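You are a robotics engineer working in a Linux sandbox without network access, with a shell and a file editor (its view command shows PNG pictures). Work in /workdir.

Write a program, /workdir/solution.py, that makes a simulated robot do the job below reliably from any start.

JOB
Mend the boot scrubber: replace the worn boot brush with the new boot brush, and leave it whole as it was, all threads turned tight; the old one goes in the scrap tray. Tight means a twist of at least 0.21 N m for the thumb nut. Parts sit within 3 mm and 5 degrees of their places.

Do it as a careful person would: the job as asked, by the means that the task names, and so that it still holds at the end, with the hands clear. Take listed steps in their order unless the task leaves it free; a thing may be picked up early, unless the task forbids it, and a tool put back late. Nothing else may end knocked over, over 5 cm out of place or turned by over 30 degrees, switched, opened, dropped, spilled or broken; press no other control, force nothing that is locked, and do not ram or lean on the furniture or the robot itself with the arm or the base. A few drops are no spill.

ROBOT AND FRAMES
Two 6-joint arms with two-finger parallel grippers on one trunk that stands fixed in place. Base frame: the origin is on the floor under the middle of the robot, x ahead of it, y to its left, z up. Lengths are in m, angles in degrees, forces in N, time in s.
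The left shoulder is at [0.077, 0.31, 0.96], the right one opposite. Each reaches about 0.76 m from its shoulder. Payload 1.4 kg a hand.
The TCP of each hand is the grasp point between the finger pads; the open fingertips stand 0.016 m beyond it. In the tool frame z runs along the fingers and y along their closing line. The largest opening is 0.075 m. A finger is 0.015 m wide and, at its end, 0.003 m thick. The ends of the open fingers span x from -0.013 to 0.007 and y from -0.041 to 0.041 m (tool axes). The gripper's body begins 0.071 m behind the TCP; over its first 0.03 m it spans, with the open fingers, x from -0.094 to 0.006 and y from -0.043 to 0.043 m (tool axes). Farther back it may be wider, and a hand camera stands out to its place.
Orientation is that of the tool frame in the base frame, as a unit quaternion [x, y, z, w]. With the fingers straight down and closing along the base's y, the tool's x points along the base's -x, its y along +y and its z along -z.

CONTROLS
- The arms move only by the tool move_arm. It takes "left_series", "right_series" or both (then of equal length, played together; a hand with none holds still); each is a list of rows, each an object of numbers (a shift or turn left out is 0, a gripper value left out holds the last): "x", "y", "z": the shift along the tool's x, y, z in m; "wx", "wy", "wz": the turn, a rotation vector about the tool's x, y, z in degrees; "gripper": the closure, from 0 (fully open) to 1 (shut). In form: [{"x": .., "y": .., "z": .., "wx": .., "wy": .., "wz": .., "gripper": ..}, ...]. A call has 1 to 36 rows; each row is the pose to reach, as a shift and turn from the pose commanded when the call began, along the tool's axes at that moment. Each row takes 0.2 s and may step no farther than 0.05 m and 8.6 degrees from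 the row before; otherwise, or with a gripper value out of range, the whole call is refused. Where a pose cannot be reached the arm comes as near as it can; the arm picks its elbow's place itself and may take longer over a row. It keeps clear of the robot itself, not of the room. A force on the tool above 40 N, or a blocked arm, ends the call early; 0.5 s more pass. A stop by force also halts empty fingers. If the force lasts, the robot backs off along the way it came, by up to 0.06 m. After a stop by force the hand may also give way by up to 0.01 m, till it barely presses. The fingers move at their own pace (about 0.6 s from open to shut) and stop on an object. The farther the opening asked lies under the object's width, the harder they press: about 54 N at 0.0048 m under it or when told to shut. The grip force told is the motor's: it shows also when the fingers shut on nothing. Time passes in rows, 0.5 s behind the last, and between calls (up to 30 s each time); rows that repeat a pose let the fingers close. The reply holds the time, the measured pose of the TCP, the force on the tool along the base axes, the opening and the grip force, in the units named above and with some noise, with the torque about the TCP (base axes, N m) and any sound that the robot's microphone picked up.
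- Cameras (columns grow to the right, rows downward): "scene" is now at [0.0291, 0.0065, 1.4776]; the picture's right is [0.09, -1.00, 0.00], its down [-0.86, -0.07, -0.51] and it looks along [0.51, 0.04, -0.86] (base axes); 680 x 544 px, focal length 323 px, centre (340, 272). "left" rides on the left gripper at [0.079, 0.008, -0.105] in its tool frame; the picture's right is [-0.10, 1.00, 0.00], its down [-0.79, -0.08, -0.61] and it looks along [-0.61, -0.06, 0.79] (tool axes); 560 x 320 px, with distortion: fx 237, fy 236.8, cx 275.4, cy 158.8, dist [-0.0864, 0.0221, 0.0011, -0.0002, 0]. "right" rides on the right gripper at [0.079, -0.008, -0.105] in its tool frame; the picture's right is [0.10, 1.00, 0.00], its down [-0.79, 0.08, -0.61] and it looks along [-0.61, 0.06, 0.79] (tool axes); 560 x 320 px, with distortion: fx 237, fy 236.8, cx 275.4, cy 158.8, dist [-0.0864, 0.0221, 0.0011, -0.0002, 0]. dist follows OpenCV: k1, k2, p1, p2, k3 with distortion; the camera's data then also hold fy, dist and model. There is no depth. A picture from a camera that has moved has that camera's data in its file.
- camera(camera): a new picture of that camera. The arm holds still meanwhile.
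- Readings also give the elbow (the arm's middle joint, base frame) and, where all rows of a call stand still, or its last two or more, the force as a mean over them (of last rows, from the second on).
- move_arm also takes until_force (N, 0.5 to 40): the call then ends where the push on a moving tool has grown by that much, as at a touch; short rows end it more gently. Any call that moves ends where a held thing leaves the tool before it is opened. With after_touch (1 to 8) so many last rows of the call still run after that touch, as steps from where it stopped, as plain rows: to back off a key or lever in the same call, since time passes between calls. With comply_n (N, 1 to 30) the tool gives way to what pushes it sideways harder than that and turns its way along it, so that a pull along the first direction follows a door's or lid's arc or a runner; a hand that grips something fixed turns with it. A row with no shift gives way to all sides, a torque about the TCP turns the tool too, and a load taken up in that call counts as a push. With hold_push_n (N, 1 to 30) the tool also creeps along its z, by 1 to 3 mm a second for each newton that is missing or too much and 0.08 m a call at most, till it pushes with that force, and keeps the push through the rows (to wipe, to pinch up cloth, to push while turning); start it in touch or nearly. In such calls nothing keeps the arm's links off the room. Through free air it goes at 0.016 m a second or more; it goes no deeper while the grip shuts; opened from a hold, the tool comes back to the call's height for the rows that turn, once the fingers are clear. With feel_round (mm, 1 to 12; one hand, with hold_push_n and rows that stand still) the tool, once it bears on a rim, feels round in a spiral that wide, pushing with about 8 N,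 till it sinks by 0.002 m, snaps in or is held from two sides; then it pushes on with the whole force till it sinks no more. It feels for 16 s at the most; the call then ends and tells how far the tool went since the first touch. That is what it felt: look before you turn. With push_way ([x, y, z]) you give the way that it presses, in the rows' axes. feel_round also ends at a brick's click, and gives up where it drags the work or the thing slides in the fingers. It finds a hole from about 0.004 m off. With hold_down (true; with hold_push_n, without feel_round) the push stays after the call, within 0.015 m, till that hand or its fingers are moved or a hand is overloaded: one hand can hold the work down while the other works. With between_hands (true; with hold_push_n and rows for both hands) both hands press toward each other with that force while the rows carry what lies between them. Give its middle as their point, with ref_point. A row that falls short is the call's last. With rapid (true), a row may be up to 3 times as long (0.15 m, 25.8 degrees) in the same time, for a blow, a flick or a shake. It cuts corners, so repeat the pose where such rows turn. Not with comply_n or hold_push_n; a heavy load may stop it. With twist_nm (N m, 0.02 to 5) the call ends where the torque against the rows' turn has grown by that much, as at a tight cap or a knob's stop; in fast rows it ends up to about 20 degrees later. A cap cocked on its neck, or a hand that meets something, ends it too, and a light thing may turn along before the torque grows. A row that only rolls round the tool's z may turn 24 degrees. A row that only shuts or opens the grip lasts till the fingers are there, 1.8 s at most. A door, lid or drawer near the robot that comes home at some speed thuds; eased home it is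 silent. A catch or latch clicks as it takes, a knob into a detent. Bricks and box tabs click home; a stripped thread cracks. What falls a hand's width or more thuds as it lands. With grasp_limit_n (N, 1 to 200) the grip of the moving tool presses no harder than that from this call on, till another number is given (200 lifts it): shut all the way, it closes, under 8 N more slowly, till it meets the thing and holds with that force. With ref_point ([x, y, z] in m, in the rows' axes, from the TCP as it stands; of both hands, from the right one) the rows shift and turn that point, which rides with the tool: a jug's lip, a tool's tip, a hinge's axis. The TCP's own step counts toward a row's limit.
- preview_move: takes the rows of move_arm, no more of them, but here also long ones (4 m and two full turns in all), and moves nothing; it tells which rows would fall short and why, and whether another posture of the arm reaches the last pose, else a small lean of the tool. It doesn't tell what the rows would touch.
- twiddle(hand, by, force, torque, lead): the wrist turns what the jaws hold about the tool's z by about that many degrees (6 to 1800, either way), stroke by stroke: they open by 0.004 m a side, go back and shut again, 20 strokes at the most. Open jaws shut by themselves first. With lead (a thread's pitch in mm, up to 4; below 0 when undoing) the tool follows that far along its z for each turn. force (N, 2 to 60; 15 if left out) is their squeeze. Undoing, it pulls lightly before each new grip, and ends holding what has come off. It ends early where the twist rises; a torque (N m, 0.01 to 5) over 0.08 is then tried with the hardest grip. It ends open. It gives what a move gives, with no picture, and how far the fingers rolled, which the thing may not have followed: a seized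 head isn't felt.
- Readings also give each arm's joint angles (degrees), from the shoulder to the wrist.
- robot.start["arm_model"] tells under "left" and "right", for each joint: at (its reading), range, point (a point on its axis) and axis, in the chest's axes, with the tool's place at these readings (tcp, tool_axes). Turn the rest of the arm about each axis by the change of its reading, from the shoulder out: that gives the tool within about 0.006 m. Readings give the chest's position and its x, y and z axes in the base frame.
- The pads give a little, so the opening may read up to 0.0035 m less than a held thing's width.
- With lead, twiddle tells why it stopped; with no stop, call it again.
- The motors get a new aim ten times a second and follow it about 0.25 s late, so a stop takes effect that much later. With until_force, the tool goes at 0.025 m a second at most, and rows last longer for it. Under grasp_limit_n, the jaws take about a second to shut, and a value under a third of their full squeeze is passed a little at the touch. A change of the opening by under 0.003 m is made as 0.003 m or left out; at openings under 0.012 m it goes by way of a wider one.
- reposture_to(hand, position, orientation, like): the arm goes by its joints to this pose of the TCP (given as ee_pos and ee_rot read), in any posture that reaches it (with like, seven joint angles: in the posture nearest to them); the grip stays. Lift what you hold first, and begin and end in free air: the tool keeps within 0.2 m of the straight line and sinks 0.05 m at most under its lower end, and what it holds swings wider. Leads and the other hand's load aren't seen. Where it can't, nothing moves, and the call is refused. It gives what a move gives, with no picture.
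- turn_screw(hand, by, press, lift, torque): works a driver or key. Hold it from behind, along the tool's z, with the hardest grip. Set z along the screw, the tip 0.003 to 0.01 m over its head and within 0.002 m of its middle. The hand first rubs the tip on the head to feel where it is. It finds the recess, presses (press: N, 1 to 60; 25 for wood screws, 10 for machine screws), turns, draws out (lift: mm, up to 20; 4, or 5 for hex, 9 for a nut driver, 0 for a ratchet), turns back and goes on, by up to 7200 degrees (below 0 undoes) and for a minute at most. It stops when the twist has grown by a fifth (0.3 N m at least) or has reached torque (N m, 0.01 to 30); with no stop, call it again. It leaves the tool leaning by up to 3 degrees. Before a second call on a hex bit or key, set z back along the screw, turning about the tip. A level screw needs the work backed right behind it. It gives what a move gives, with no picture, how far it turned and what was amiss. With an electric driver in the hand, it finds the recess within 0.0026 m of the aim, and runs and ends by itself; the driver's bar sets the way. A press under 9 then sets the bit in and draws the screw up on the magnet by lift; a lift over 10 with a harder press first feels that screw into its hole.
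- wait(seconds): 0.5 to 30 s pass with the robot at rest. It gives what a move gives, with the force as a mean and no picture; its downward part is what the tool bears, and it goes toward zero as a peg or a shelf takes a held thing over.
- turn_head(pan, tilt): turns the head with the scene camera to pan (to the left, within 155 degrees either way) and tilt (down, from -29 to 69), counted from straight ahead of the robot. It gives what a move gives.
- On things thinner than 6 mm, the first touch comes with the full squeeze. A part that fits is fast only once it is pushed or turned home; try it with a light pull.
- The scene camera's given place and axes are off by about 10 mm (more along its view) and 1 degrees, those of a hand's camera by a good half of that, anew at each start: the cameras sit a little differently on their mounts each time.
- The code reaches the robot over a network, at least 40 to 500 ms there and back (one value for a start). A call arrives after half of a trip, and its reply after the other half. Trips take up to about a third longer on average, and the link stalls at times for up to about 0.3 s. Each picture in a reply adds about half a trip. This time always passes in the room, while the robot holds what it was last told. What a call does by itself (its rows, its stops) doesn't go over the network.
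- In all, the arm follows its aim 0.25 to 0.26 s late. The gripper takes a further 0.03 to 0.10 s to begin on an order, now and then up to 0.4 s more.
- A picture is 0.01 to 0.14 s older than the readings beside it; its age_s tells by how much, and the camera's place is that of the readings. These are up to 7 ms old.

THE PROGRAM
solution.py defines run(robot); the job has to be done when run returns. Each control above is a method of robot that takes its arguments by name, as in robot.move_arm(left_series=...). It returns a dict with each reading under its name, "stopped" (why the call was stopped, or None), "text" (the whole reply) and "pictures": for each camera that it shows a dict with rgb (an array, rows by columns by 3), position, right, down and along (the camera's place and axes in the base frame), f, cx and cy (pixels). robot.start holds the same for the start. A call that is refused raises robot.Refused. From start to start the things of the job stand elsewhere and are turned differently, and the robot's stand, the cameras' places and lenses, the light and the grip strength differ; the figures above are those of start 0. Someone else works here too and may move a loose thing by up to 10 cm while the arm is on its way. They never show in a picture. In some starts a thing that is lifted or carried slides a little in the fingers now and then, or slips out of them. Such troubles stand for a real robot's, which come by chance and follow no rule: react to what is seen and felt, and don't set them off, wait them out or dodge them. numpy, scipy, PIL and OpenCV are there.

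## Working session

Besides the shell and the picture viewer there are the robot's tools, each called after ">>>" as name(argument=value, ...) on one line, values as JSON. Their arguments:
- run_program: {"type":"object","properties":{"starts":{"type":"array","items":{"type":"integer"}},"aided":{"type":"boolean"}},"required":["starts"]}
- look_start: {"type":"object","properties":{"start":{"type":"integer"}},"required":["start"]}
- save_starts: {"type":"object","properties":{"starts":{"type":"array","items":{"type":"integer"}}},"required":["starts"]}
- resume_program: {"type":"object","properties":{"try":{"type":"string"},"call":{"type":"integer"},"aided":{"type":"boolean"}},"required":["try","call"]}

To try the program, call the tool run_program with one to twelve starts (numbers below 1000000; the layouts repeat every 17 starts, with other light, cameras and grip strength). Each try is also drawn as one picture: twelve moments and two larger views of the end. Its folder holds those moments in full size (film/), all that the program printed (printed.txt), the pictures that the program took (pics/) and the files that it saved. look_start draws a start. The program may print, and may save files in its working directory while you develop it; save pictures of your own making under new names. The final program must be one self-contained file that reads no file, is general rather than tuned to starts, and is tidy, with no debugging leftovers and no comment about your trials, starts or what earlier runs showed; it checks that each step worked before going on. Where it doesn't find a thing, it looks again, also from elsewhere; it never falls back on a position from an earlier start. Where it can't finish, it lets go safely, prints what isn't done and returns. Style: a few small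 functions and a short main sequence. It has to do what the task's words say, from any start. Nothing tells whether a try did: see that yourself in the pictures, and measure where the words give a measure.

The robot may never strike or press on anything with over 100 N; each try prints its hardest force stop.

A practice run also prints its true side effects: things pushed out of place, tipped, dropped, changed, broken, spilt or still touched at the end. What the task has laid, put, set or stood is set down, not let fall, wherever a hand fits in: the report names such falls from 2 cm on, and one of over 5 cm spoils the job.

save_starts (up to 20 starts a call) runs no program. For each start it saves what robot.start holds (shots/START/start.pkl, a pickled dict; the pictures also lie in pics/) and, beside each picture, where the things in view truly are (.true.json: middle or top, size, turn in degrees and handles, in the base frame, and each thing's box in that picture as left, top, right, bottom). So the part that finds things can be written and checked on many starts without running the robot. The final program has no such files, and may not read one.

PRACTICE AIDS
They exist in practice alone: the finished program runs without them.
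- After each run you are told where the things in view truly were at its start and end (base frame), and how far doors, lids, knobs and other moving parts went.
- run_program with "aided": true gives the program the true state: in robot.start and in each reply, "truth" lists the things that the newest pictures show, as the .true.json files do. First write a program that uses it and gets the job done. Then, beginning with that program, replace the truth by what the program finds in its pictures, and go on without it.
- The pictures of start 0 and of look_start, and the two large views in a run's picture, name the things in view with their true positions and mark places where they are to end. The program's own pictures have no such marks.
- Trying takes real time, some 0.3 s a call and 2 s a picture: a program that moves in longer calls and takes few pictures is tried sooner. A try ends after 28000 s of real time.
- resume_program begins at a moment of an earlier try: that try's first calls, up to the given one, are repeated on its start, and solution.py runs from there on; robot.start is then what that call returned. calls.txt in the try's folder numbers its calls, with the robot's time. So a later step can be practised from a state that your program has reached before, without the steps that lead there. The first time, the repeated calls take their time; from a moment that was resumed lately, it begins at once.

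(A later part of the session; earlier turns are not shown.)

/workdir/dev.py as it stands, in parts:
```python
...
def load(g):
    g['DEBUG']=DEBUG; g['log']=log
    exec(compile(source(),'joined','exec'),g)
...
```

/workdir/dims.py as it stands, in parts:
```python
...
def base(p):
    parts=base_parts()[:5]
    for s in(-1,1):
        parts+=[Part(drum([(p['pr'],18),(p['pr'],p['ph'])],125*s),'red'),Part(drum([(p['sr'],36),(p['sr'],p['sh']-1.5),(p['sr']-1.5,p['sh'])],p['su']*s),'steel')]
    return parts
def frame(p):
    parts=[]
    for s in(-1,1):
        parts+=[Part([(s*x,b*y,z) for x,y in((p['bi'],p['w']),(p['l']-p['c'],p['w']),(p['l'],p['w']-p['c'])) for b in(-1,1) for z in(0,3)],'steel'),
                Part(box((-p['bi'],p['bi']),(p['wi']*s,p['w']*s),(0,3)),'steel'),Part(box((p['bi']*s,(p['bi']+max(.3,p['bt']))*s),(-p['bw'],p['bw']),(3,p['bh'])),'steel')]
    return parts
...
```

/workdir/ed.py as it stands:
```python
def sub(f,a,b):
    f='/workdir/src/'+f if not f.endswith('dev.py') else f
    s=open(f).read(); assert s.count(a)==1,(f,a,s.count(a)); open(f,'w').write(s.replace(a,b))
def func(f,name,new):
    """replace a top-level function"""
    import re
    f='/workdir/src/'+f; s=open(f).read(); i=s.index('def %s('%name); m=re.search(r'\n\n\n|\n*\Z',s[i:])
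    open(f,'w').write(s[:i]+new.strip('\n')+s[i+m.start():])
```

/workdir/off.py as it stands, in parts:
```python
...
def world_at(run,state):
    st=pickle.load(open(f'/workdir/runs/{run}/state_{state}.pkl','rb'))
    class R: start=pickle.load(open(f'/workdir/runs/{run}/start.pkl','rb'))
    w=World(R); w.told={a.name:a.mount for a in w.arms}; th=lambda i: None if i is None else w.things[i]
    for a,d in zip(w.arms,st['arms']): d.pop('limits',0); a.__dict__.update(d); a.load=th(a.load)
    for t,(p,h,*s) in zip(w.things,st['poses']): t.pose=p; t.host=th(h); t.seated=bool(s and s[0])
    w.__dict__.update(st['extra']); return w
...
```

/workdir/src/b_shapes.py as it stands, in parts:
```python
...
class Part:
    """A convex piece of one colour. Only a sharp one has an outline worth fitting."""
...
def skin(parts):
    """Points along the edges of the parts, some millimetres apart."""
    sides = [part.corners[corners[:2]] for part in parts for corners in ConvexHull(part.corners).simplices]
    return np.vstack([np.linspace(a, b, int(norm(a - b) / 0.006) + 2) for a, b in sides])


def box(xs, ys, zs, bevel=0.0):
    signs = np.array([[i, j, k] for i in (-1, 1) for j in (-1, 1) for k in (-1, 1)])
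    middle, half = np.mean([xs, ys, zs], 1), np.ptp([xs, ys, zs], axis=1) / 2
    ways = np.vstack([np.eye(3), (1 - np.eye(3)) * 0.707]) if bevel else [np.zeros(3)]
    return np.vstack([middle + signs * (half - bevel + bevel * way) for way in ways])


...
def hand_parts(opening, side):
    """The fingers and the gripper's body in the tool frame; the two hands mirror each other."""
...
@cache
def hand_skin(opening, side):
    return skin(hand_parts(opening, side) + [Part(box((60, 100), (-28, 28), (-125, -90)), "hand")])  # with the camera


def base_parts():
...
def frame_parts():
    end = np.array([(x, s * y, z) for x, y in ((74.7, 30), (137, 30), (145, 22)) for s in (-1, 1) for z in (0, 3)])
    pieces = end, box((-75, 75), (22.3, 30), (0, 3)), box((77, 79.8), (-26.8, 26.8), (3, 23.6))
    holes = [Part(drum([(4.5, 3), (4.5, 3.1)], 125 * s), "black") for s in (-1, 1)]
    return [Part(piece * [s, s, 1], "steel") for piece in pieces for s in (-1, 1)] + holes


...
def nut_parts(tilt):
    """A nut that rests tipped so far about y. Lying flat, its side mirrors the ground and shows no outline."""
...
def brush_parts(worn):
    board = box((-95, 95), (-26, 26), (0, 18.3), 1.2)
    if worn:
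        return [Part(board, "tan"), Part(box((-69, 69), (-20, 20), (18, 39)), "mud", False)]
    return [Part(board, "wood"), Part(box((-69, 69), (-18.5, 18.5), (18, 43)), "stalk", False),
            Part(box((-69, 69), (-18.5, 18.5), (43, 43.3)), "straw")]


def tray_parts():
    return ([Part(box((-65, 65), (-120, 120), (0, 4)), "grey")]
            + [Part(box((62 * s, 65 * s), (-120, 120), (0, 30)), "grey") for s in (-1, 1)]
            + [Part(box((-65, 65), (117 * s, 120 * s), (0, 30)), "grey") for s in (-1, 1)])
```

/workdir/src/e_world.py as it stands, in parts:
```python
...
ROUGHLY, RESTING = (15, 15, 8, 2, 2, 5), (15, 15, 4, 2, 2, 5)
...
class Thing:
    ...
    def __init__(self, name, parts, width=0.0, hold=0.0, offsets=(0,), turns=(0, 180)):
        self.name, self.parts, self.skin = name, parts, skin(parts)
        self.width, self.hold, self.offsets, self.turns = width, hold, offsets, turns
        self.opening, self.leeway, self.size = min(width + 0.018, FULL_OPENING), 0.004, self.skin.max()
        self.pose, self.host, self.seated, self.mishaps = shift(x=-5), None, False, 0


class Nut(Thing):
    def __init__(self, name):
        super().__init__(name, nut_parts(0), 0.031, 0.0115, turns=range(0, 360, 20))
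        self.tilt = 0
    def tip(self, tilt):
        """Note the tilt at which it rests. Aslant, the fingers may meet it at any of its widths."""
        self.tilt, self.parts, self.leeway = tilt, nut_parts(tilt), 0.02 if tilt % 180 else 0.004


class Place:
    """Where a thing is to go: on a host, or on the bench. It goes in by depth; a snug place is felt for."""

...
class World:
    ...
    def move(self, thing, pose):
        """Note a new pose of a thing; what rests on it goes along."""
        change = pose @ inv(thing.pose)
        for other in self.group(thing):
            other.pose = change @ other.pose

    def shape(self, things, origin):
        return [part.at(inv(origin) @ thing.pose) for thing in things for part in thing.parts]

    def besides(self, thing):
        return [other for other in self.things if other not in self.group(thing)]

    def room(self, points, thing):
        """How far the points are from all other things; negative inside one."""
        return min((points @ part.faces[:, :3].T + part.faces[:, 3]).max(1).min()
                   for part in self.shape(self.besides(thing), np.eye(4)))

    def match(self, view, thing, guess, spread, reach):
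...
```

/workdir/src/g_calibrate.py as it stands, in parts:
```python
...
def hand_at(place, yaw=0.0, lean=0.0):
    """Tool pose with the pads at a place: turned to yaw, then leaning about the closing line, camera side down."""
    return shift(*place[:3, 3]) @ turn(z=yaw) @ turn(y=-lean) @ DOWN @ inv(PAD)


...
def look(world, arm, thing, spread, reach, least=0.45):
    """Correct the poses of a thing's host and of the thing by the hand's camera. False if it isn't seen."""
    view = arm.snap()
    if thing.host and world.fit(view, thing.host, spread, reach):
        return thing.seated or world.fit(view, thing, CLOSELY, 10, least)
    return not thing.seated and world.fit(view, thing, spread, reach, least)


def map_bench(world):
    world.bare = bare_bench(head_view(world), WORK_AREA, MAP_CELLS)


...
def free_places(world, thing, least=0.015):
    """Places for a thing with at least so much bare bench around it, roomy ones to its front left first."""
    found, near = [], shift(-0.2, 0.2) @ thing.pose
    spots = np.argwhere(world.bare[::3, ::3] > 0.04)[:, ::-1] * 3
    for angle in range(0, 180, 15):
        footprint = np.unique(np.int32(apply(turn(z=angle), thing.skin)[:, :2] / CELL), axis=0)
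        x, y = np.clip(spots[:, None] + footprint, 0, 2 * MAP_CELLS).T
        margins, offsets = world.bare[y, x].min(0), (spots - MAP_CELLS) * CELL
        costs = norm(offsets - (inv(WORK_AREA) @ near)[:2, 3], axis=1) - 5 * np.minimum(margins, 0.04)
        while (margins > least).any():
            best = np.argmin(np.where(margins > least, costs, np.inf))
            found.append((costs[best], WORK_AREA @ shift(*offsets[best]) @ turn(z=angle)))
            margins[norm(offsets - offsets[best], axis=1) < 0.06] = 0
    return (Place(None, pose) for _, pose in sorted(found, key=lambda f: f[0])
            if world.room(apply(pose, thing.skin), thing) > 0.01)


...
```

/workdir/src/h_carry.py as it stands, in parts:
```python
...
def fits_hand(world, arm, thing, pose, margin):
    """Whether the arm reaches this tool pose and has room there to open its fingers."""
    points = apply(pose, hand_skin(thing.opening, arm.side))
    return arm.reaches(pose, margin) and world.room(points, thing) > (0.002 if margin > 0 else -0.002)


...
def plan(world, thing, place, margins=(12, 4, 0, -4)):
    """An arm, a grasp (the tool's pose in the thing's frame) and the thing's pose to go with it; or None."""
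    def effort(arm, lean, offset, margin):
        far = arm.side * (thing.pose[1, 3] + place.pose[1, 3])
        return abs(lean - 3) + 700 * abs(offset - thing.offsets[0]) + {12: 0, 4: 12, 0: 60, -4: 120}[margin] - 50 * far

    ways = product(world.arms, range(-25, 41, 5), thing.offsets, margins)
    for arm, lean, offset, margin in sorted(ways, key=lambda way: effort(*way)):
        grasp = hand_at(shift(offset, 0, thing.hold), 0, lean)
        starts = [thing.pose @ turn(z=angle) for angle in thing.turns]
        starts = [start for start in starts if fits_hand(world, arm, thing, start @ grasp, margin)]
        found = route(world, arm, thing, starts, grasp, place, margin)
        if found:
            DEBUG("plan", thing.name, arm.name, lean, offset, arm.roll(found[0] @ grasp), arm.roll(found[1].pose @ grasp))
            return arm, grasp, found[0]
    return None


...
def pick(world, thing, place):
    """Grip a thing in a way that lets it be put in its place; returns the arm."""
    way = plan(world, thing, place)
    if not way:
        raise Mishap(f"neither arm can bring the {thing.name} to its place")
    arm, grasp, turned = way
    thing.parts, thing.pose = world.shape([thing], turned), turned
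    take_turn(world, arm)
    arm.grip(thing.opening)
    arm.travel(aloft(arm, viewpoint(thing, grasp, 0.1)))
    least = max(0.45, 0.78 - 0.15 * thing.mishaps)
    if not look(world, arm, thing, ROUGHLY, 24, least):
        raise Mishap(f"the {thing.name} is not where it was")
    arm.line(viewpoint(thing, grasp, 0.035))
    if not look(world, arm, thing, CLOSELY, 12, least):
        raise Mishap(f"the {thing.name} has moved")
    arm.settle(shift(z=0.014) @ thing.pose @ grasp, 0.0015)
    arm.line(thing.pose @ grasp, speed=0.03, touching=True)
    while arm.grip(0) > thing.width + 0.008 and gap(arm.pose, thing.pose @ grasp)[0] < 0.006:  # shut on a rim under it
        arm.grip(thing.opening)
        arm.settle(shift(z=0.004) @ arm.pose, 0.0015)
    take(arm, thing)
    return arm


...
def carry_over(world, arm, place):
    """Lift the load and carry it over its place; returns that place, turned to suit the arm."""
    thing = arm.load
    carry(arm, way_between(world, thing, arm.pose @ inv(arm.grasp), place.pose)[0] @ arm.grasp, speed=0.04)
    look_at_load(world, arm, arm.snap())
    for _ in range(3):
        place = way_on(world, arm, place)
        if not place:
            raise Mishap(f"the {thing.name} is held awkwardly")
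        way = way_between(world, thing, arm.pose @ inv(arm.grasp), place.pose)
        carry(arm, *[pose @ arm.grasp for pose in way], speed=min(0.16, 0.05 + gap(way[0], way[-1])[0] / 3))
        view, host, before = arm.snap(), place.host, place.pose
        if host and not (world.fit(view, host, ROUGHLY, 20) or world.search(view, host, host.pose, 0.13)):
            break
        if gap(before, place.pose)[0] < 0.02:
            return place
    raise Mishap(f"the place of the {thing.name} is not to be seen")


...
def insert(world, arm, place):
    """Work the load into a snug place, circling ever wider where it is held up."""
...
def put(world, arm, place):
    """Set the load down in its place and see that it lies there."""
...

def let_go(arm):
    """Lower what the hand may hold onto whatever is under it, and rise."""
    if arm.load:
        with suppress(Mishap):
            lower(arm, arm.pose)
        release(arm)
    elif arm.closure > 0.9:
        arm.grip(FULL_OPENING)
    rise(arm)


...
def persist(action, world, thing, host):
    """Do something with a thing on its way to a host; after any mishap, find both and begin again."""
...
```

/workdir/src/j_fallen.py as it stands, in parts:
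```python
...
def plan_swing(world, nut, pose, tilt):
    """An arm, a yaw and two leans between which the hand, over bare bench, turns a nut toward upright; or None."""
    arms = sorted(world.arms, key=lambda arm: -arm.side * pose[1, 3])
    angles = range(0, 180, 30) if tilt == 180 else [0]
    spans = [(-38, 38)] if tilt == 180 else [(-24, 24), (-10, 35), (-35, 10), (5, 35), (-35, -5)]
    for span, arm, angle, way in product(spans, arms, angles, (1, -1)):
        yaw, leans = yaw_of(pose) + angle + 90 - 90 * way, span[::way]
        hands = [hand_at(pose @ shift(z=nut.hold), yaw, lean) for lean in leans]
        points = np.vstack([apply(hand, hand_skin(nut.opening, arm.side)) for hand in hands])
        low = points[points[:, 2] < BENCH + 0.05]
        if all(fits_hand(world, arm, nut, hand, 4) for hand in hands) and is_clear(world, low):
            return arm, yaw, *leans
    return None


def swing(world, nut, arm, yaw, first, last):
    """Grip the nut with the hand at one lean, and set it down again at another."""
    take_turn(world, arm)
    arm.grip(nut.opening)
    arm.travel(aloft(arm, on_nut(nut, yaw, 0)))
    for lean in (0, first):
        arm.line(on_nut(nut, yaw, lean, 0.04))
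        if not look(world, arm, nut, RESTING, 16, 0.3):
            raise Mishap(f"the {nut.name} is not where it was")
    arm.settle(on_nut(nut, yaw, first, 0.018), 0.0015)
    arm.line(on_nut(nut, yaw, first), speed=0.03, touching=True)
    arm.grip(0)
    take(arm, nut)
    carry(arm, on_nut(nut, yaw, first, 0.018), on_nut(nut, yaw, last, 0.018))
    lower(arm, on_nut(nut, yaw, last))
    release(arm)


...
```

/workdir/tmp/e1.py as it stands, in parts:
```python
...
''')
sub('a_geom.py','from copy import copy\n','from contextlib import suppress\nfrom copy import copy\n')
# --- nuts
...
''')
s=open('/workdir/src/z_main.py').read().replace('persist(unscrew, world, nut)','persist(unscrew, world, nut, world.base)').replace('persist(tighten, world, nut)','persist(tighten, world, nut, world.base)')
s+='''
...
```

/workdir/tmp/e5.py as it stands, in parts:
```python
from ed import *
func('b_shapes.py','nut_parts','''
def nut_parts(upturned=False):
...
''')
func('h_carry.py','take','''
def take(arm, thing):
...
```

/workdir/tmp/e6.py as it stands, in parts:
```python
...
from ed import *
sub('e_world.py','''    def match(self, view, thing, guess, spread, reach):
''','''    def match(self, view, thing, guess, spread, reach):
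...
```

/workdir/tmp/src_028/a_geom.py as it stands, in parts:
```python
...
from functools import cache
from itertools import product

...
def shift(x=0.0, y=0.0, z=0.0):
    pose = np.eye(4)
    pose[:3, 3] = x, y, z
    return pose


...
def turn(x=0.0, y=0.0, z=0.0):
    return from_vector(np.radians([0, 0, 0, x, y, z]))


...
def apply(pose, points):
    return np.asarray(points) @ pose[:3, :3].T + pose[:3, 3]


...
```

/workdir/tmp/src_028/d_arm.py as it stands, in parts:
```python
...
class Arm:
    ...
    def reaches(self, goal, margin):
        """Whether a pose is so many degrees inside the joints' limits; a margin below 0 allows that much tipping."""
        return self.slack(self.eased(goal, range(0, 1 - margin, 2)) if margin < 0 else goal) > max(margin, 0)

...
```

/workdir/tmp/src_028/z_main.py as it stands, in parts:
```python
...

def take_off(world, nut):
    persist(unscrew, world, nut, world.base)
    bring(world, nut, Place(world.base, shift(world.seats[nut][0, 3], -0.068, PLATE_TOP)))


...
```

```bash
cd /workdir && cat ed.py && cp -r src tmp/src_030 && python plantest.py > tmp/pt_before.txt 2>&1; cat tmp/pt_before.txt | cut -c1-200
```

```text
def sub(f,a,b):
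    f='/workdir/src/'+f if not f.endswith('dev.py') else f
    s=open(f).read(); assert s.count(a)==1,(f,a,s.count(a)); open(f,'w').write(s.replace(a,b))
def func(f,name,new):
    """replace a top-level function"""
    import re
    f='/workdir/src/'+f; s=open(f).read(); i=s.index('def %s('%name); m=re.search(r'\n\n\n|\n*\Z',s[i:])
    open(f,'w').write(s[:i]+new.strip('\n')+s[i+m.start():])
0 [] l 0 200 | r 0 200 | r 5 0 42/-1 | l 15 -35 72/-64 | l 10 -12 -62/-113 | 0:(318,394,-90) | l 5 0 7/5 | r 5 0 -11/-4 0 2
1 [] l 0 200 | r 0 200 | r 5 0 27/-20 | l 5 -35 -8/-59 | l -15 -12 -55/-126 | 0:(228,412,-90) | l 5 0 9/4 | r 5 0 -13/-3 0 2
2 [] l 0 200 | r 0 200 | r 25 0 38/-12 | l 5 -35 21/-67 | l 0 -12 119/45 | 0:(336,465,-105) | l 5 0 1/0 | r 5 0 1/8 0 2
3 [] l 0 200 | r 0 200 | r 20 0 54/0 | l 5 -35 14/-54 | l 5 -12 -52/-99 | 0:(345,331,-90) | l 5 0 0/-4 | r 5 0 3/7 0 2
4 [] l 5 200 | r 10 200 | r 35 0 41/-3 | l 10 -35 -27/-76 | r 35 -12 42/8 | 0:(497,-488,-15) | l 5 0 -5/-26 | r 5 0 4/70 0 3
5 [] l 0 200 | r 0 200 | r 25 0 33/-15 | l 5 -35 -77/-76 | r 20 -12 33/-20 | 0:(434,-371,-30) | l 5 0 -8/-8 | r 5 0 -5/1 0 2
6 [] l 0 200 | r 0 200 | r 10 0 37/-8 | l 5 -35 18/-64 | l -10 -12 121/55 | 0:(300,475,-90) | l 5 0 6/3 | r 5 0 1/8 0 2
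7 [] l 0 200 | r 5 200 | r 30 0 54/-11 | l 5 -35 74/-56 | l 0 -12 -53/-111 | 0:(363,403,-90) | l 5 0 -2/-6 | r 5 0 2/6 0 2
8 [] l 10 200 | r 10 200 | r 35 0 47/-4 | l 25 -35 -48/-69 | l 25 -12 -67/-71 | 0:(570,385,-60) | l 5 0 -17/-59 | r 5 0 13/78 0 3
9 [] l 0 200 | r 0 200 | r 5 0 45/0 | l 10 -35 75/-59 | l 10 -12 -57/-100 | 0:(363,339,-90) | l 5 0 -6/-9 | r 5 0 -7/0 0 2
10 [] l 0 200 | r 0 200 | r 15 0 35/-23 | l 5 -35 2/-64 | l -10 -12 122/42 | 0:(309,583,-90) | l 5 0 4/1 | r 5 0 -2/5 0 2
11 [] l 0 200 | r 0 200 | r 10 0 56/0 | l 5 -35 -78/-49 | l 5 -12 -46/-98 | 0:(363,331,-90) | l 5 0 7/1 | r 5 0 7/11 0 2
12 [] l 0 200 | r 0 200 | r 15 0 40/-5 | l 5 -35 8/-67 | l 20 -12 -64/16 | 0:(606,286,-165) | l 5 0 3/1 | r 5 0 4/11 0 2
13 [] l 0 200 | r 15 133 | r 40 -20 65/-7 | l 20 -35 23/-53 | l 20 -12 -51/19 | 0:(480,385,-150) | l 5 0 2/-2 | r -5 0 -67/-105 0 5
14 [] l 0 200 | r 0 200 | r 5 0 60/3 | l 5 -35 13/-27 | l 5 -12 -25/-67 | 0:(327,394,-45) | l 5 0 16/6 | r 5 0 -2/0 0 1
15 [] l 10 133 | l 15 66 | r 40 -60 36/-15 | l -5 -50 -24/100 | r 40 -12 33/-15 | 0:(542,-434,-30) | l 15 0 -1/0 | l 15 0 11/8 0 13
16 [] l 0 200 | r 0 200 | r 5 0 42/8 | l 10 -35 43/-58 | l 10 -12 -56/-110 | 0:(300,376,-90) | l 5 0 -4/-8 | r 5 0 -9/-1 0 2
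```

```bash
cd /workdir && python - <<'E'
from ed import *
sub('b_shapes.py','''@cache
def hand_skin(opening, side):
    return skin(hand_parts(opening, side) + [Part(box((60, 100), (-28, 28), (-125, -90)), "hand")])  # with the camera
''','''@cache
def hand_room(width, opening):
    """Parts and skin of the room that a hand with its camera takes up as it shuts from opening to width."""
    finger = np.array([(x, y, z) for back, thick, z in ((-13, 3, 15), (-94, 24, -71))
                       for x in (7.4, back) for y in (width * 500, opening * 500 + thick)])
    pieces = finger, finger * [1, -1, 1], box((-94, 6), (-43, 43), (-101, -71)), box((60, 100), (-28, 28), (-125, -90))
    parts = [Part(piece, "hand") for piece in pieces]
    return parts, skin(parts)
''')
sub('b_shapes.py','''    sides = [part.corners[corners[:2]] for part in parts for corners in ConvexHull(part.corners).simplices]
    return np.vstack([np.linspace(a, b, int(norm(a - b) / 0.006) + 2) for a, b in sides])
''','''    sides = [part.corners[list(ends)] for part in parts
             for ends in {pair for face in ConvexHull(part.corners).simplices for pair in combinations(sorted(face), 2)}]
    return np.vstack([np.linspace(a, b, int(norm(a - b) / 0.006) + 2) for a, b in sides])


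def clearance(points, parts):
    """How far the points are from the parts; negative inside one."""
    return min((points @ part.faces[:, :3].T + part.faces[:, 3]).max(1).min() for part in parts)
''')
sub('a_geom.py','import product','import combinations, product')
sub('e_world.py','''        """How far the points are from all other things; negative inside one."""
        return min((points @ part.faces[:, :3].T + part.faces[:, 3]).max(1).min()
                   for part in self.shape(self.besides(thing), np.eye(4)))
''','''        return clearance(points, self.shape(self.besides(thing), np.eye(4)))
''')
sub('h_carry.py','''    points = apply(pose, hand_skin(thing.opening, arm.side))
    return arm.reaches(pose, margin) and world.room(points, thing) > (0.002 if margin > 0 else -0.002)
''','''    (parts, points), least = hand_room(thing.width, thing.opening), 0.002 if margin > 0 else -0.002
    return (arm.reaches(pose, margin) and world.room(apply(pose, points), thing) > least
            and all(clearance(apply(inv(pose) @ other.pose, other.skin), parts) > least for other in world.besides(thing)))
''')
sub('j_fallen.py','hand_skin(nut.opening, arm.side))','hand_room(nut.width, nut.opening)[1])')
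E
grep -n "hand_skin" src/*.py; python - <<'E'
import sys; sys.path.insert(0,'/workdir')
from off import *
for n,p in (('base',base_parts()),('frame',frame_parts()),('nut',nut_parts(0)),('tray',tray_parts()),('br',brush_parts(0)),('hand',hand_room(.031,.049)[0])): print(n,len(skin(p)))
E
python plantest.py > tmp/pt_after.txt 2>&1; cat tmp/pt_after.txt | cut -c1-200
```

```text
base 8706
frame 2022
nut 3030
tray 1736
br 1768
hand 930
0 [] l 0 200 | r 0 200 | r 5 0 42/-1 | l 5 -35 72/-64 | l 10 -12 -62/-113 | 0:(318,394,-90) | l 5 0 7/5 | r 5 0 -11/-4 0 2
1 [] l 0 200 | r 0 200 | r 5 0 27/-20 | l 5 -35 -8/-59 | l -15 -12 -55/-126 | 0:(228,412,-90) | l 5 0 9/4 | r 5 0 -33/-3 0 2
2 [] l 0 200 | r 0 200 | r 25 0 38/-12 | l 5 -35 21/-67 | l 0 -12 119/45 | 0:(336,465,-105) | l 5 0 1/0 | r 5 0 -18/-11 0 2
3 [] l 0 200 | r 0 200 | r 20 0 54/0 | l 5 -35 14/-54 | l 5 -12 -52/-99 | 0:(345,331,-90) | l 5 0 0/-4 | r 5 0 3/7 0 2
4 [] l 5 200 | r 10 200 | r 25 -60 45/-3 | l 10 -35 -27/-76 | r 35 -12 42/8 | 0:(497,-488,-15) | l 5 0 -5/-26 | r 5 0 65/70 0 5
5 [] l 0 200 | r 0 200 | r 25 0 33/-15 | l 5 -35 -77/-76 | r 20 -12 33/-20 | 0:(434,-371,-30) | l 5 0 -8/-8 | r 5 0 -26/-18 0 2
6 [] l 0 200 | r 0 200 | r 10 0 37/-8 | l 5 -35 18/-64 | l -10 -12 121/55 | 0:(300,475,-90) | l 5 0 6/3 | r 5 0 -19/-11 0 2
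7 [] l 0 200 | r 5 200 | r 25 0 54/-11 | l 5 -35 74/-56 | l 0 -12 -53/-111 | 0:(363,403,-90) | l 5 0 -2/-6 | r 5 0 2/6 0 2
8 [] l 10 200 | r 10 200 | r 25 -60 52/-5 | l 5 -35 -48/-69 | l 25 -12 -67/-71 | 0:(570,385,-60) | l 5 0 -17/-59 | r 5 0 73/78 0 7
9 [] l 0 200 | r 0 200 | r 5 0 45/0 | l 10 -35 75/-59 | l 10 -12 -57/-100 | 0:(363,339,-90) | l 5 0 -6/-9 | r 5 0 -7/0 0 2
10 [] l 0 200 | r 0 200 | r 15 0 35/-23 | l 5 -35 2/-64 | l -10 -12 122/42 | 0:(309,583,-90) | l 5 0 4/1 | r 5 0 -22/-14 0 2
11 [] l 0 200 | r 0 200 | r 10 0 56/0 | l 5 -35 -78/-49 | l 5 -12 -46/-98 | 0:(363,331,-90) | l 5 0 7/1 | r 5 0 7/11 0 2
12 [] l 0 200 | r 0 200 | r 15 0 40/-5 | l 5 -35 8/-67 | l 20 -12 -64/16 | 0:(606,286,-165) | l 5 0 3/1 | r 5 0 -15/-8 0 2
13 [] l 0 200 | r 15 133 | r -10 0 -117/-6 | l 5 -35 23/-53 | l 20 -12 -51/19 | 0:(480,385,-150) | l 5 0 2/-2 | r -5 0 -107/-105 0 8
14 [] l 0 200 | r 0 200 | r 5 0 60/3 | l 5 -35 13/-27 | l 5 -12 -25/-67 | 0:(327,394,-45) | l 5 0 37/6 | r 5 0 -2/0 0 2
15 [] l 10 133 | l 15 66 | r 40 -20 34/-13 | l -5 -50 -24/100 | r 40 -12 33/-15 | 0:(542,-434,-30) | l 15 0 -1/0 | l 15 0 11/8 0 17
16 [] l 0 200 | r 0 200 | r 5 0 42/8 | l 10 -35 43/-58 | l 10 -12 -56/-110 | 0:(300,376,-90) | l 5 0 -4/-8 | r 5 0 -9/-1 0 2
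```

```bash
cd /workdir && python - <<'E'
from ed import *
sub('b_shapes.py','''    return np.vstack([np.linspace(a, b, int(norm(a - b) / 0.006) + 2) for a, b in sides])
''','''    points = np.vstack([np.linspace(a, b, int(norm(a - b) / 0.005) + 2) for a, b in sides])
    return points[np.unique(np.round(points / 0.004), axis=0, return_index=True)[1]]
''')
E
python - <<'E'
import sys; sys.path.insert(0,'/workdir')
from off import *
for n,p in (('base',base_parts()),('frame',frame_parts()),('nut',nut_parts(0)),('tray',tray_parts()),('br',brush_parts(0)),('hand',hand_room(.031,.049)[0])): print(n,len(skin(p)))
w=world_at('030_start13','1'); w.move(w.base,shift(.5,0,.78)@turn(z=-90))
for n in w.nuts: n.pose=w.base.pose@shift(w.seats[n][0,3],-.068,PLATE_TOP)
w.frame.host=None;w.frame.pose=shift(-5)
t=w.worn; parts,pts=hand_room(t.width,t.opening)
for lean in (0,15,25,30,35,40):
  row=[]
  for off in (0,-.02,-.04,-.06):
    pose=t.pose@hand_at(shift(off,0,t.hold),0,lean)
    row.append([round(min(w.room(apply(pose,skin([p])),t),min(clearance(apply(inv(pose)@o.pose,o.skin),[p]) for o in w.besides(t)))*1000) for p in parts])
  print(lean,row)
E
```

```text
base 3704
frame 822
nut 187
tray 944
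br 802
hand 912
0 [[6, 6, 39, 57], [6, 6, 39, 57], [6, 6, 39, 57], [6, 6, 39, 57]]
15 [[3, 3, 28, 36], [3, 3, 30, 44], [3, 3, 34, 52], [3, 3, 34, 58]]
25 [[2, 2, 22, 25], [2, 2, 25, 32], [2, 2, 28, 42], [2, 2, 32, 50]]
30 [[2, 2, 18, 16], [2, 2, 24, 25], [2, 2, 25, 34], [2, 2, 32, 44]]
35 [[1, 1, 17, 8], [1, 1, 20, 19], [1, 1, 24, 31], [1, 1, 30, 37]]
40 [[1, 1, 17, 0], [1, 1, 17, 13], [1, 1, 24, 26], [1, 1, 26, 31]]
```

```bash
cd /workdir && python - <<'E'
from ed import *
sub('b_shapes.py','''    finger = np.array([(x, y, z) for back, thick, z in ((-13, 3, 15), (-94, 24, -71))
                       for x in (7.4, back) for y in (width * 500, opening * 500 + thick)])
''','''    finger = np.array([(x, y, z) for x, thick, z in ((7.4, 3, 11.7), (-13, 3, 15), (7.4, 24, -71), (-94, 24, -71))
                       for y in (width * 500, opening * 500 + thick)])
''')
E
python plantest.py > tmp/pt_after.txt 2>&1; diff tmp/pt_before.txt tmp/pt_after.txt | grep '^>' | cut -c1-200
```

```text
> 0 [] l 0 200 | r 0 200 | r 5 0 42/-1 | l 15 -35 72/-64 | l -10 -12 120/64 | 0:(327,439,-90) | l 5 0 7/5 | r 5 0 -11/-4 0 2
> 1 [] l 0 200 | r 0 200 | r 5 0 27/-20 | l 5 -35 -8/-59 | l -15 -12 -55/-126 | 0:(228,412,-90) | l 5 0 9/4 | r 5 0 -33/-3 0 2
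> 2 [] l 0 200 | r 0 200 | r 25 0 38/-12 | l 5 -35 21/-67 | l 0 -12 119/45 | 0:(336,465,-105) | l 5 0 1/0 | r 5 0 -18/-11 0 2
> 4 [] l 5 200 | r 10 200 | r 35 0 41/-3 | l 10 -35 -27/-76 | r 35 -12 42/8 | 0:(497,-488,-15) | l 5 0 -5/-26 | r 5 0 45/70 0 3
> 5 [] l 0 200 | r 0 200 | r 25 0 33/-15 | l 5 -35 -77/-76 | r 20 -12 33/-20 | 0:(434,-371,-30) | l 5 0 -8/-8 | r 5 0 -26/-18 0 2
> 6 [] l 0 200 | r 0 200 | r 10 0 37/-8 | l 5 -35 18/-64 | l -10 -12 121/55 | 0:(300,475,-90) | l 5 0 6/3 | r 5 0 -19/-11 0 2
> 8 [] l 10 200 | r 10 200 | r 35 0 47/-4 | l 25 -35 -48/-69 | l 25 -12 -67/-71 | 0:(570,385,-60) | l 5 0 -17/-59 | r 5 0 53/78 0 3
> 10 [] l 0 200 | r 0 200 | r 15 0 35/-23 | l 5 -35 2/-64 | l -10 -12 122/42 | 0:(309,583,-90) | l 5 0 4/1 | r 5 0 -22/-14 0 2
> 12 [] l 0 200 | r 0 200 | r 15 0 40/-5 | l 5 -35 8/-67 | l 20 -12 -64/16 | 0:(606,286,-165) | l 5 0 3/1 | r 5 0 -15/-8 0 2
> 13 [] l 0 200 | r 15 133 | r 40 -20 65/-7 | l 20 -35 23/-53 | l 20 -12 -51/14 | 0:(489,421,-150) | l 5 0 2/-2 | r -5 0 -107/-105 0 5
> 14 [] l 0 200 | r 0 200 | r 5 0 60/3 | l 5 -35 13/-27 | l 5 -12 -25/-67 | 0:(327,394,-45) | l 5 0 37/6 | r 5 0 -2/0 0 1
> 15 [] l 10 133 | l 15 66 | r 40 -60 36/-15 | l -5 -50 -24/100 | r 40 -12 33/-15 | 0:(542,-434,-30) | l 15 0 -1/0 | l 15 0 11/8 0 14
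```

```bash
cd /workdir && python - <<'E'
from ed import *
sub('e_world.py','''        self.pose, self.host, self.seated, self.mishaps = shift(x=-5), None, False, 0
''','''        self.pose, self.host, self.seated, self.mishaps = shift(x=-5), None, False, 0

    def least_share(self):
        """How much of its outline has to be seen before it is gripped."""
        return max(0.45, 0.78 - 0.15 * self.mishaps)
''')
sub('e_world.py','''0.02 if tilt % 180 else 0.004
''','''0.02 if tilt % 180 else 0.004

    def least_share(self):
        return 0.3 if self.tilt else super().least_share()
''')
sub('h_carry.py','''    least = max(0.45, 0.78 - 0.15 * thing.mishaps)
    if not look(world, arm, thing, ROUGHLY, 24, least):''','''    if not look(world, arm, thing, ROUGHLY, 24, thing.least_share()):''')
sub('h_carry.py','CLOSELY, 12, least):','CLOSELY, 12, thing.least_share()):')
sub('j_fallen.py','RESTING, 16, 0.3):','RESTING, 16, nut.least_share()):')
sub('h_carry.py','''        return abs(lean - 3) + 700''','''        return abs(lean - liked) + 700''')
sub('h_carry.py','''    ways = product(world.arms, range(-25, 41, 5), thing.offsets, margins)
''','''    liked = 3 + 10 * (thing.mishaps // 2 % 3)  # a lean that keeps failing gives way to another
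    ways = product(world.arms, range(-25, 41, 5), thing.offsets, margins)
''')
E
cat tmp/pg.py; cat tmp/pf.py
```

```text
import sys,glob,io,contextlib; sys.path.insert(0,'/workdir')
from off import *
seen={8,4,2,15}
for f in sorted(glob.glob('runs/02[1239]_start*/state_1.pkl'))[::-1]:
    run=f.split('/')[1]; lay=int(run.split('start')[1])%17
    if lay in seen: continue
    try: w=world_at(run,1)
    except Exception as e: continue
    if w.bare is None: continue
    seen.add(lay); out=[]
    with contextlib.redirect_stdout(io.StringIO()):
      for nut in w.nuts:
        keep=nut.pose,nut.host; nut.host=None; x=w.seats[nut][0,3]
        for d in ((x,-.068,PLATE_TOP),(x,.06,PLATE_TOP),(x*1.5,0,0)):
            nut.pose=w.base.pose@shift(*d); nut.tip(180)
            pl=next((p for k,p in zip(range(30),(p for least in (0.075, 0.05, 0.025) for p in free_places(w, nut, least))) if plan_swing(w,nut,p.pose,180) and plan(w,nut,p)),None)
            if not pl: out.append('nofetch'); continue
            nut.tip(0); nut.pose=pl.pose
            a=plan(w,nut,Place(w.base, w.seats[nut] @ shift(z=THREAD_LENGTH), 0.0095, snug=True)); b=plan(w,nut,Place(w.base, shift(x, -0.068, PLATE_TOP)))
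            out.append('%.2f%s%s'%(pl.pose[1,3],'S' if a else '-','P' if b else '-'))
        nut.pose,nut.host=keep
    print(lay,run,w.base.pose[:2,3].round(2),out,flush=True)
import sys; sys.path.insert(0,'/workdir')
from off import *
import time,io,contextlib
for s,p,tilt,yaw in ((0,(291,-137,780),47,240),(2,(297,216,780),90,180),(4,(443,-44,798),47,0),(8,(477,168,798),47,0),(13,(376,106,780),90,90),(15,(510,271,798),47,0)):
    w=world_at(f'029_start{s}',1); nut=[n for n in w.nuts if not n.seated][0]; nut.host=None
    nut.pose=shift(*np.array(p)/1000)@turn(z=yaw); nut.tip(tilt); t=time.time()
    print(s,plan_swing(w,nut,nut.pose,tilt)); n=0
    for k,place in enumerate(place for least in (0.075, 0.05, 0.025) for place in free_places(w, nut, least)):
        ws=plan_swing(w,nut,place.pose,180)
        if ws:
            ok=plan(w,nut,place); n+=1
            print('  ',k,bool(ok),place.pose[:3,3].round(3),ws[0].name,ws[1:],round(time.time()-t,1),[int(bool(plan_swing(w,nut,place.pose@turn(z=a),47))) for a in range(0,180,30)])
            if ok or n>2: break
```

```bash
cd /workdir && sed -i 's/seen={8,4,2,15}/seen=set(); import time/; s/zip(range(30),/zip(range(3000),/' tmp/pg.py && sed -i 's/nut.pose=w.base.pose@shift(\*d); nut.tip(180)/nut.pose=w.base.pose@shift(*d); nut.tip(180); t0=time.time()/; s/out.append(.nofetch.)/out.append("nofetch %.0fs"%(time.time()-t0))/; s/.P. if b else .-.))/"P" if b else "-")+" %.0fs"%(time.time()-t0))/' tmp/pg.py && timeout 560 python tmp/pg.py
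```

```text
8 029_start8 [0.52 0.05] ['0.52SP 3s', '0.52SP 4s', '0.52SP 3s', '0.52SP 7s', '0.57SP 12s', '-0.48SP 334s']
4 029_start4 [0.51 0.06] ['0.52SP 3s', '0.52SP 5s', '0.52SP 4s', '0.52SP 6s', '0.52SP 13s', '0.52SP 19s']
2 029_start2 [0.4 0.1] ['0.55SP 3s', '0.55SP 3s', '0.55SP 2s', '0.55SP 4s', '0.55SP 5s', '0.55SP 6s']
15 029_start15 [0.53 0.15] ['0.57SP 12s', '0.62SP 20s', '0.59SP 14s', '0.57SP 14s', '0.62SP 19s', '0.57SP 17s']
```

```bash
cd /workdir && python - <<'E'
from ed import *
sub('e_world.py','''    for angle in range(0, 180, 15):
        footprint''','''    for angle in [0] if thing in world.nuts else range(0, 180, 15):
        footprint''')
E
timeout 570 python tmp/pg.py
```

```text
8 029_start8 [0.52 0.05] ['0.52SP 3s', '0.52SP 3s', '0.52SP 3s', '0.52SP 6s', '0.57SP 12s', '-0.48SP 391s']
4 029_start4 [0.51 0.06] ['0.52SP 3s', '0.52SP 5s', '0.52SP 4s', '0.52SP 7s', '0.52SP 14s', '0.52SP 20s']
2 029_start2 [0.4 0.1] ['0.55SP 3s', '0.55SP 3s', '0.55SP 2s', '0.55SP 5s', '0.55SP 6s', '0.55SP 6s']Traceback (most recent call last):
  File "<stdin>", line 2, in <module>
  File "/workdir/ed.py", line 3, in sub
    s=open(f).read(); assert s.count(a)==1,(f,a,s.count(a)); open(f,'w').write(s.replace(a,b))
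                             ^^^^^^^^^^^^^
AssertionError: ('/workdir/src/e_world.py', '    for angle in range(0, 180, 15):\n        footprint', 0)
```

```bash
cd /workdir && grep -n "range(0, 180, 15)" src/*.py
```

```text
src/g_calibrate.py:92:    for angle in range(0, 180, 15):
```

```bash
cd /workdir && python - <<'E'
from ed import *
sub('g_calibrate.py','''    for angle in range(0, 180, 15):
        footprint''','''    for angle in [0] if thing in world.nuts else range(0, 180, 15):
        footprint''')
E
timeout 570 python tmp/pg.py
```

```text
8 029_start8 [0.52 0.05] ['0.52SP 2s', '0.52SP 2s', '0.52SP 2s', '0.52SP 5s', '-0.48SP 4s', '-0.48SP 38s']
4 029_start4 [0.51 0.06] ['0.52SP 2s', '0.52SP 3s', '0.52SP 2s', '0.52SP 4s', '0.52SP 9s', '0.52SP 15s']
2 029_start2 [0.4 0.1] ['-0.39SP 24s', '0.43SP 19s', '0.55SP 1s', '-0.39SP 1s', '-0.39SP 1s', '-0.39SP 1s']
15 029_start15 [0.53 0.15] ['nofetch 6s', 'nofetch 5s', '0.59SP 4s', 'nofetch 5s', 'nofetch 5s', 'nofetch 5s']
13 029_start13 [0.51 0.02] ['0.46SP 1s', '0.46SP 1s', '0.47SP 1s', '0.46SP 11s', '-0.49SP 83s', '-0.49SP 63s']
0 029_start0 [ 0.44 -0.03] ['0.60SP 1s', '0.57SP 1s', '0.60SP 1s', '0.60SP 5s', '0.57SP 11s', '-0.50SP 124s']
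14 023_start65 [ 0.33 -0.05] ['0.36SP 0s', '0.36SP 0s', '0.36SP 0s', '0.36SP 4s', '0.36SP 9s', '0.32SP 87s']
```

```bash
cd /workdir && python - <<'E'
from ed import *
sub('j_fallen.py','range(0, 180, 30) if tilt == 180','range(0, 180, 15) if tilt == 180')
E
sed -i 's/^seen=set();/seen=set(range(17))-set(map(int,sys.argv[1:]));/' tmp/pg.py; (timeout 500 python tmp/pg.py 15 2 4 > tmp/pg1.txt &) ; timeout 500 python tmp/pg.py 5 7 1 3; cat tmp/pg1.txt
```

```text
7 023_start58 [0.46 0.07] ['0.39SP 0s', '0.40SP 0s', '0.46SP 1s', '0.39SP 5s', '0.39SP 10s', '0.39SP 13s']
5 023_start56 [0.44 0.09] ['-0.33-P 41s', '0.46SP 45s', '0.63SP 40s', '-0.33SP 2s', '-0.33SP 3s', '-0.33SP 2s']
4 029_start4 [0.51 0.06] ['0.52SP 2s', '0.52SP 3s', '0.52SP 2s', '0.52SP 4s', '0.52SP 9s', '0.52SP 16s']
2 029_start2 [0.4 0.1] ['-0.39SP 27s', '0.43SP 21s', '0.55SP 1s', '-0.39SP 1s', '-0.39SP 1s', '-0.39SP 2s']
15 029_start15 [0.53 0.15] ['0.57SP 4s', '0.62SP 6s', '0.59SP 5s', '0.57SP 4s', '0.62SP 7s', '0.57SP 7s']
```

```bash
cd /workdir && cat > tmp/pm.py <<'E'
import sys; sys.path.insert(0,'/workdir')
import pickle,glob,numpy as np,dev,cv2,time
dev.load(globals()); dev.SAVE[0]=False
def DEBUG(*a): pass
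for i in map(int,sys.argv[1:]):
    S=pickle.load(open(glob.glob('runs/01[56]_start%d/S.pkl'%(i+17))[0],'rb')); T={t['name']:t for t in S['truth']}
    class R: start=pickle.load(open('shots/%d/start.pkl'%i,'rb'))
    w=World(R); t0=time.time()
    for t,k in((w.base,'scrubber base'),(w.tray,'scrap tray'),(w.new,'new boot brush')):
        w.move(t,shift(*T[k]['centre'][:2],.78)@turn(z=T[k]['yaw']))
    J=job(w)
    for n in w.nuts: n.pose=w.base.pose@shift(w.seats[n][0,3],-.068,PLATE_TOP)
    w.frame.host=None;w.frame.pose=shift(-5)
    D=[shift(.1*np.cos(a),.1*np.sin(a)) for a in np.arange(6)*np.pi/3]
    def sweep(mv,th,pl):
        keep=mv.pose; s=''
        for d in D:
            mv.pose=d@keep
            s+='.' if w.room(apply(mv.pose,mv.skin),mv)<0 else 'y' if plan(w,th,pl) else 'N'
        mv.pose=keep; return s
    a=sweep(w.tray,w.worn,J[4][3]); w.worn.pose=shift(-5);w.worn.host=None
    b=sweep(w.new,w.new,J[5][3])
    print(i,'tray',w.tray.pose[:2,3].round(2),a,'new',w.new.pose[:2,3].round(2),b,round(time.time()-t0),flush=True)
E
(timeout 550 python tmp/pm.py 0 2 4 6 8 10 12 14 16 > tmp/pg1.txt &) ; timeout 550 python tmp/pm.py 1 3 5 7 9 11 13 15; sleep 5; cat tmp/pg1.txt; grep -il "moved\b" runs/0[12]*/printed.txt | wc -l; grep -h "Trying again" runs/02[0-3]*/printed.txt | sort | uniq -c | sort -rn | head -20
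```

```text
1 tray [ 0.35 -0.18] y..yyy new [0.39 0.4 ] yyyyyy 0
3 tray [ 0.43 -0.29] y..yyy new [0.51 0.27] yyyy.. 1
5 tray [ 0.46 -0.18] y..yyy new [0.45 0.41] yyyy.. 2
7 tray [ 0.42 -0.21] y..yyy new [0.51 0.34] yyyy.. 4
9 tray [ 0.44 -0.29] y..yyy new [0.49 0.3 ] yyyy.y 2
11 tray [ 0.42 -0.34] yyyyyy new [0.47 0.31] yyyy.. 1
13 tray [ 0.46 -0.25] y..yyy new [0.5  0.28] yyyy.. 9
15 tray [ 0.53 -0.2 ] yyyyyy new [0.52 0.38] yyyy.. 39
0 tray [ 0.44 -0.29] y..yyy new [0.42 0.31] yyyyy. 1
2 tray [ 0.37 -0.2 ] y..yyy new [0.43 0.4 ] yyyy.. 1
4 tray [ 0.47 -0.29] yyyyyy new [0.56 0.33] yyyy.y 7
6 tray [ 0.39 -0.25] y..yyy new [0.34 0.28] yyyy.. 0
8 tray [ 0.48 -0.25] y..yyy new [0.47 0.33] yyyy.. 3
10 tray [ 0.36 -0.19] y..yyy new [0.36 0.35] yyyy.. 0
12 tray [ 0.42 -0.28] y..yyy new [0.46 0.35] yyyyyy 0
14 tray [ 0.36 -0.33] y..yyy new [0.36 0.22] yyyy.. 0
16 tray [ 0.37 -0.34] y..yyy new [0.4  0.17] yyyy.. 0
4
      4 Trying again: the fingers missed the worn brush.
      3 Trying again: the scraper frame does not go into its place.
      3 Trying again: the right nut slipped or met something.
      3 Trying again: the new brush slipped or met something.
      3 Trying again: the left hand met something.
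      2 Trying again: the scraper frame is held awkwardly.
      2 Trying again: the scraper frame has moved.
      1 Trying again: the worn brush slipped or met something.
      1 Trying again: the scraper frame slipped or met something.
      1 Trying again: the right nut is not where it was.
      1 Trying again: the right nut is held awkwardly.
      1 Trying again: the right hand met something.
      1 Trying again: the new brush does not lie in its place.
      1 Trying again: the fingers missed the right nut.
      1 Trying again: a place is out of reach.
```

```bash
cd /workdir && python - <<'E'
from ed import *
sub('h_carry.py','''    way = plan(world, thing, place)
    if not way:''','''    way = plan(world, thing, place) or relay(world, thing, place)
    if not way:''')
sub('h_carry.py','''def let_go(arm):''','''def relay(world, thing, place):
    """Where neither arm reaches all the way: move a thing to a free spot from which one does, and plan from there."""
    map_bench(world)
    pose = thing.pose
    for stop in islice(free_places(world, thing), 24):
        thing.pose = stop.pose
        onward, thing.pose = plan(world, thing, place), pose
        if onward and plan(world, thing, stop):
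            put(world, pick(world, thing, stop), stop)
            return plan(world, thing, place)
    return None


def let_go(arm):''')
sub('a_geom.py','combinations, product','combinations, islice, product')
E
cat > tmp/pr.py <<'E'
import sys,glob,io,contextlib,time; sys.path.insert(0,'/workdir')
from off import *
for run in sys.argv[1:]:
    w=world_at(run,1); nut=w.nuts[0]; nut.host=None; nut.seated=False
    for xy in ((.36,-.33),(.4,-.48)):
        nut.pose=pose=shift(*xy,.78); place=Place(w.base, w.seats[nut] @ shift(z=THREAD_LENGTH), 0.0095, snug=True); t=time.time()
        print(run,bool(plan(w,nut,place)))
        for k,stop in enumerate(islice(free_places(w,nut),24)):
            nut.pose=stop.pose; onward,nut.pose=plan(w,nut,place),pose
            if onward and plan(w,nut,stop): print('  OK',k,stop.pose[:2,3].round(2),round(time.time()-t)); break
        else: print('  none',round(time.time()-t))
E
timeout 550 python tmp/pr.py 023_start56 029_start2 029_start8 | grep -v ^plan
```

```text
(no output)
```

```bash
cd /workdir && uptime; ps aux --sort=-%cpu | head -5 | cut -c1-150; cat > tmp/pp.py <<'E'
import sys,time,cProfile,pstats; sys.path.insert(0,'/workdir')
from off import *
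w=world_at('023_start56',1); nut=w.nuts[0]; nut.host=None; nut.seated=False
nut.pose=shift(.36,-.33,.78); place=Place(w.base, w.seats[nut] @ shift(z=THREAD_LENGTH), 0.0095, snug=True)
cProfile.run('print(plan(w,nut,place))','tmp/prof'); pstats.Stats('tmp/prof').sort_stats('cumtime').print_stats(14)
for k,stop in enumerate(islice(free_places(w,nut),24)): print(stop.pose[:2,3].round(2),end='')
E
timeout 300 python tmp/pp.py | cut -c1-150 | tail -28
```

```text
 18:23:26 up  9:04,  0 users,  load average: 0.85, 0.97, 0.99
USER       PID %CPU %MEM    VSZ   RSS TTY      STAT START   TIME COMMAND
root         1  0.3  0.3  66052 13784 ?        S<Ll 09:18   2:00 /process_api --firecracker-init --addr 0.0.0.0:2024 --max-ws-buffer-size 32768 --bloc
root      2223  0.3  0.0      0     0 ?        I    10:52   1:33 [kdamond.0]
root      6369  0.0  0.0      0     0 ?        I    15:54   0:02 [kworker/1:2-mm_percpu_wq]
None
Fri Dec 25 18:23:58 2026    tmp/prof

         40921824 function calls in 31.242 seconds

   Ordered by: cumulative time
   List reduced from 155 to 14 due to restriction <14>

   ncalls  tottime  percall  cumtime  percall filename:lineno(function)
        1    0.000    0.000   31.242   31.242 {built-in method builtins.exec}
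        1    0.000    0.000   31.242   31.242 <string>:1(<module>)
        1    0.009    0.009   31.242   31.242 joined:920(plan)
     3024    0.009    0.000   31.166    0.010 joined:899(fits_hand)
     3024    0.005    0.000   27.688    0.009 joined:464(reaches)
     4960    0.014    0.000   27.601    0.006 joined:444(slack)
     4960    0.025    0.000   27.537    0.006 joined:438(solve)
     4960    1.086    0.000   27.444    0.006 joined:420(inverse)
    95300    4.209    0.000   22.787    0.000 joined:410(forward)
      112    0.005    0.000   12.676    0.113 joined:906(route)
      756    0.015    0.000   11.191    0.015 joined:454(eased)
   578748    1.254    0.000    5.708    0.000 joined:30(from_vector)
   674048    3.759    0.000    3.759    0.000 {Rodrigues}


[ 0.34 -0.33][ 0.34 -0.39][ 0.4  -0.34][ 0.4 -0.4][ 0.46 -0.34][ 0.46 -0.4 ][ 0.52 -0.36][ 0.52 -0.43][ 0.43 -0.45][0.35 0.32][ 0.67 -0.22][ 0.58 -0.4
```

```bash
cd /workdir && python - <<'E'
from ed import *
sub('h_carry.py',''' or relay(world, thing, place)
''','''
''')
func('h_carry.py','relay','@@@')
sub('h_carry.py','@@@\n\n\n','')
sub('a_geom.py','combinations, islice, product','combinations, product')
func('h_carry.py','bring','''
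def bring(world, thing, place, via=None):
    """Move a thing to its place, by way of another if neither arm reaches all the way."""
    def move(*_):
        arm = next((arm for arm in world.arms if arm.load is thing), None)
        if via and not arm and not plan(world, thing, place):
            put(world, pick(world, thing, via), via)
        put(world, arm or pick(world, thing, place), place)

    persist(move, world, thing, place.host)
''')
func('z_main.py','take_off','''
def parking(world, nut):
    """The place of a nut on the scrubber's plate, in front of its stud."""
    return Place(world.base, shift(world.seats[nut][0, 3], -0.068, PLATE_TOP))


def take_off(world, nut):
    persist(unscrew, world, nut, world.base)
    bring(world, nut, parking(world, nut))
''')
sub('z_main.py','''    for _ in range(3):
        bring(world, nut, Place(world.base, world.seats[nut] @ shift(z=THREAD_LENGTH), 0.0095, snug=True))
''','''    stud = Place(world.base, world.seats[nut] @ shift(z=THREAD_LENGTH), 0.0095, snug=True)
    for _ in range(3):
        bring(world, nut, stud, via=parking(world, nut))
''')
E
cp solution.py tmp/drop_experiment.py; python -c "
import dev; dev.load(globals())"; cat story.py
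```

```text
import sys,re
L=open(f'runs/{sys.argv[1]}/dbg.txt').read().split('\n'); out=''
for i,l in enumerate(L):
    if l.startswith('===== cycle'): out+='\n'+l[6:]+': '
    elif l.startswith('lies'):
        f=eval(l[5:l.index(']')+1]); tr=[t for t in eval(L[i+1].split('truth')[1]) if t[3]<825] if 'truth' in L[i+1] else []
        other=next((x for x in f if x[1]!=f[0][1]),(0,'-'))
        out+=f'<{f[0][1]} {f[0][0]}/{other[0]} T{tr[0][5] if tr else "?"}> '
    elif l.startswith('swing'): out+='fetch ' if 'None' in l else 'swing '
    elif l.startswith('MISHAP') and 'test' not in l: out+='!'+l[11:].replace('right nut','').replace('left nut','')+'! '
    elif l.startswith(('CYCLE','FAILED')): out+=l[:60]
print(out)
```

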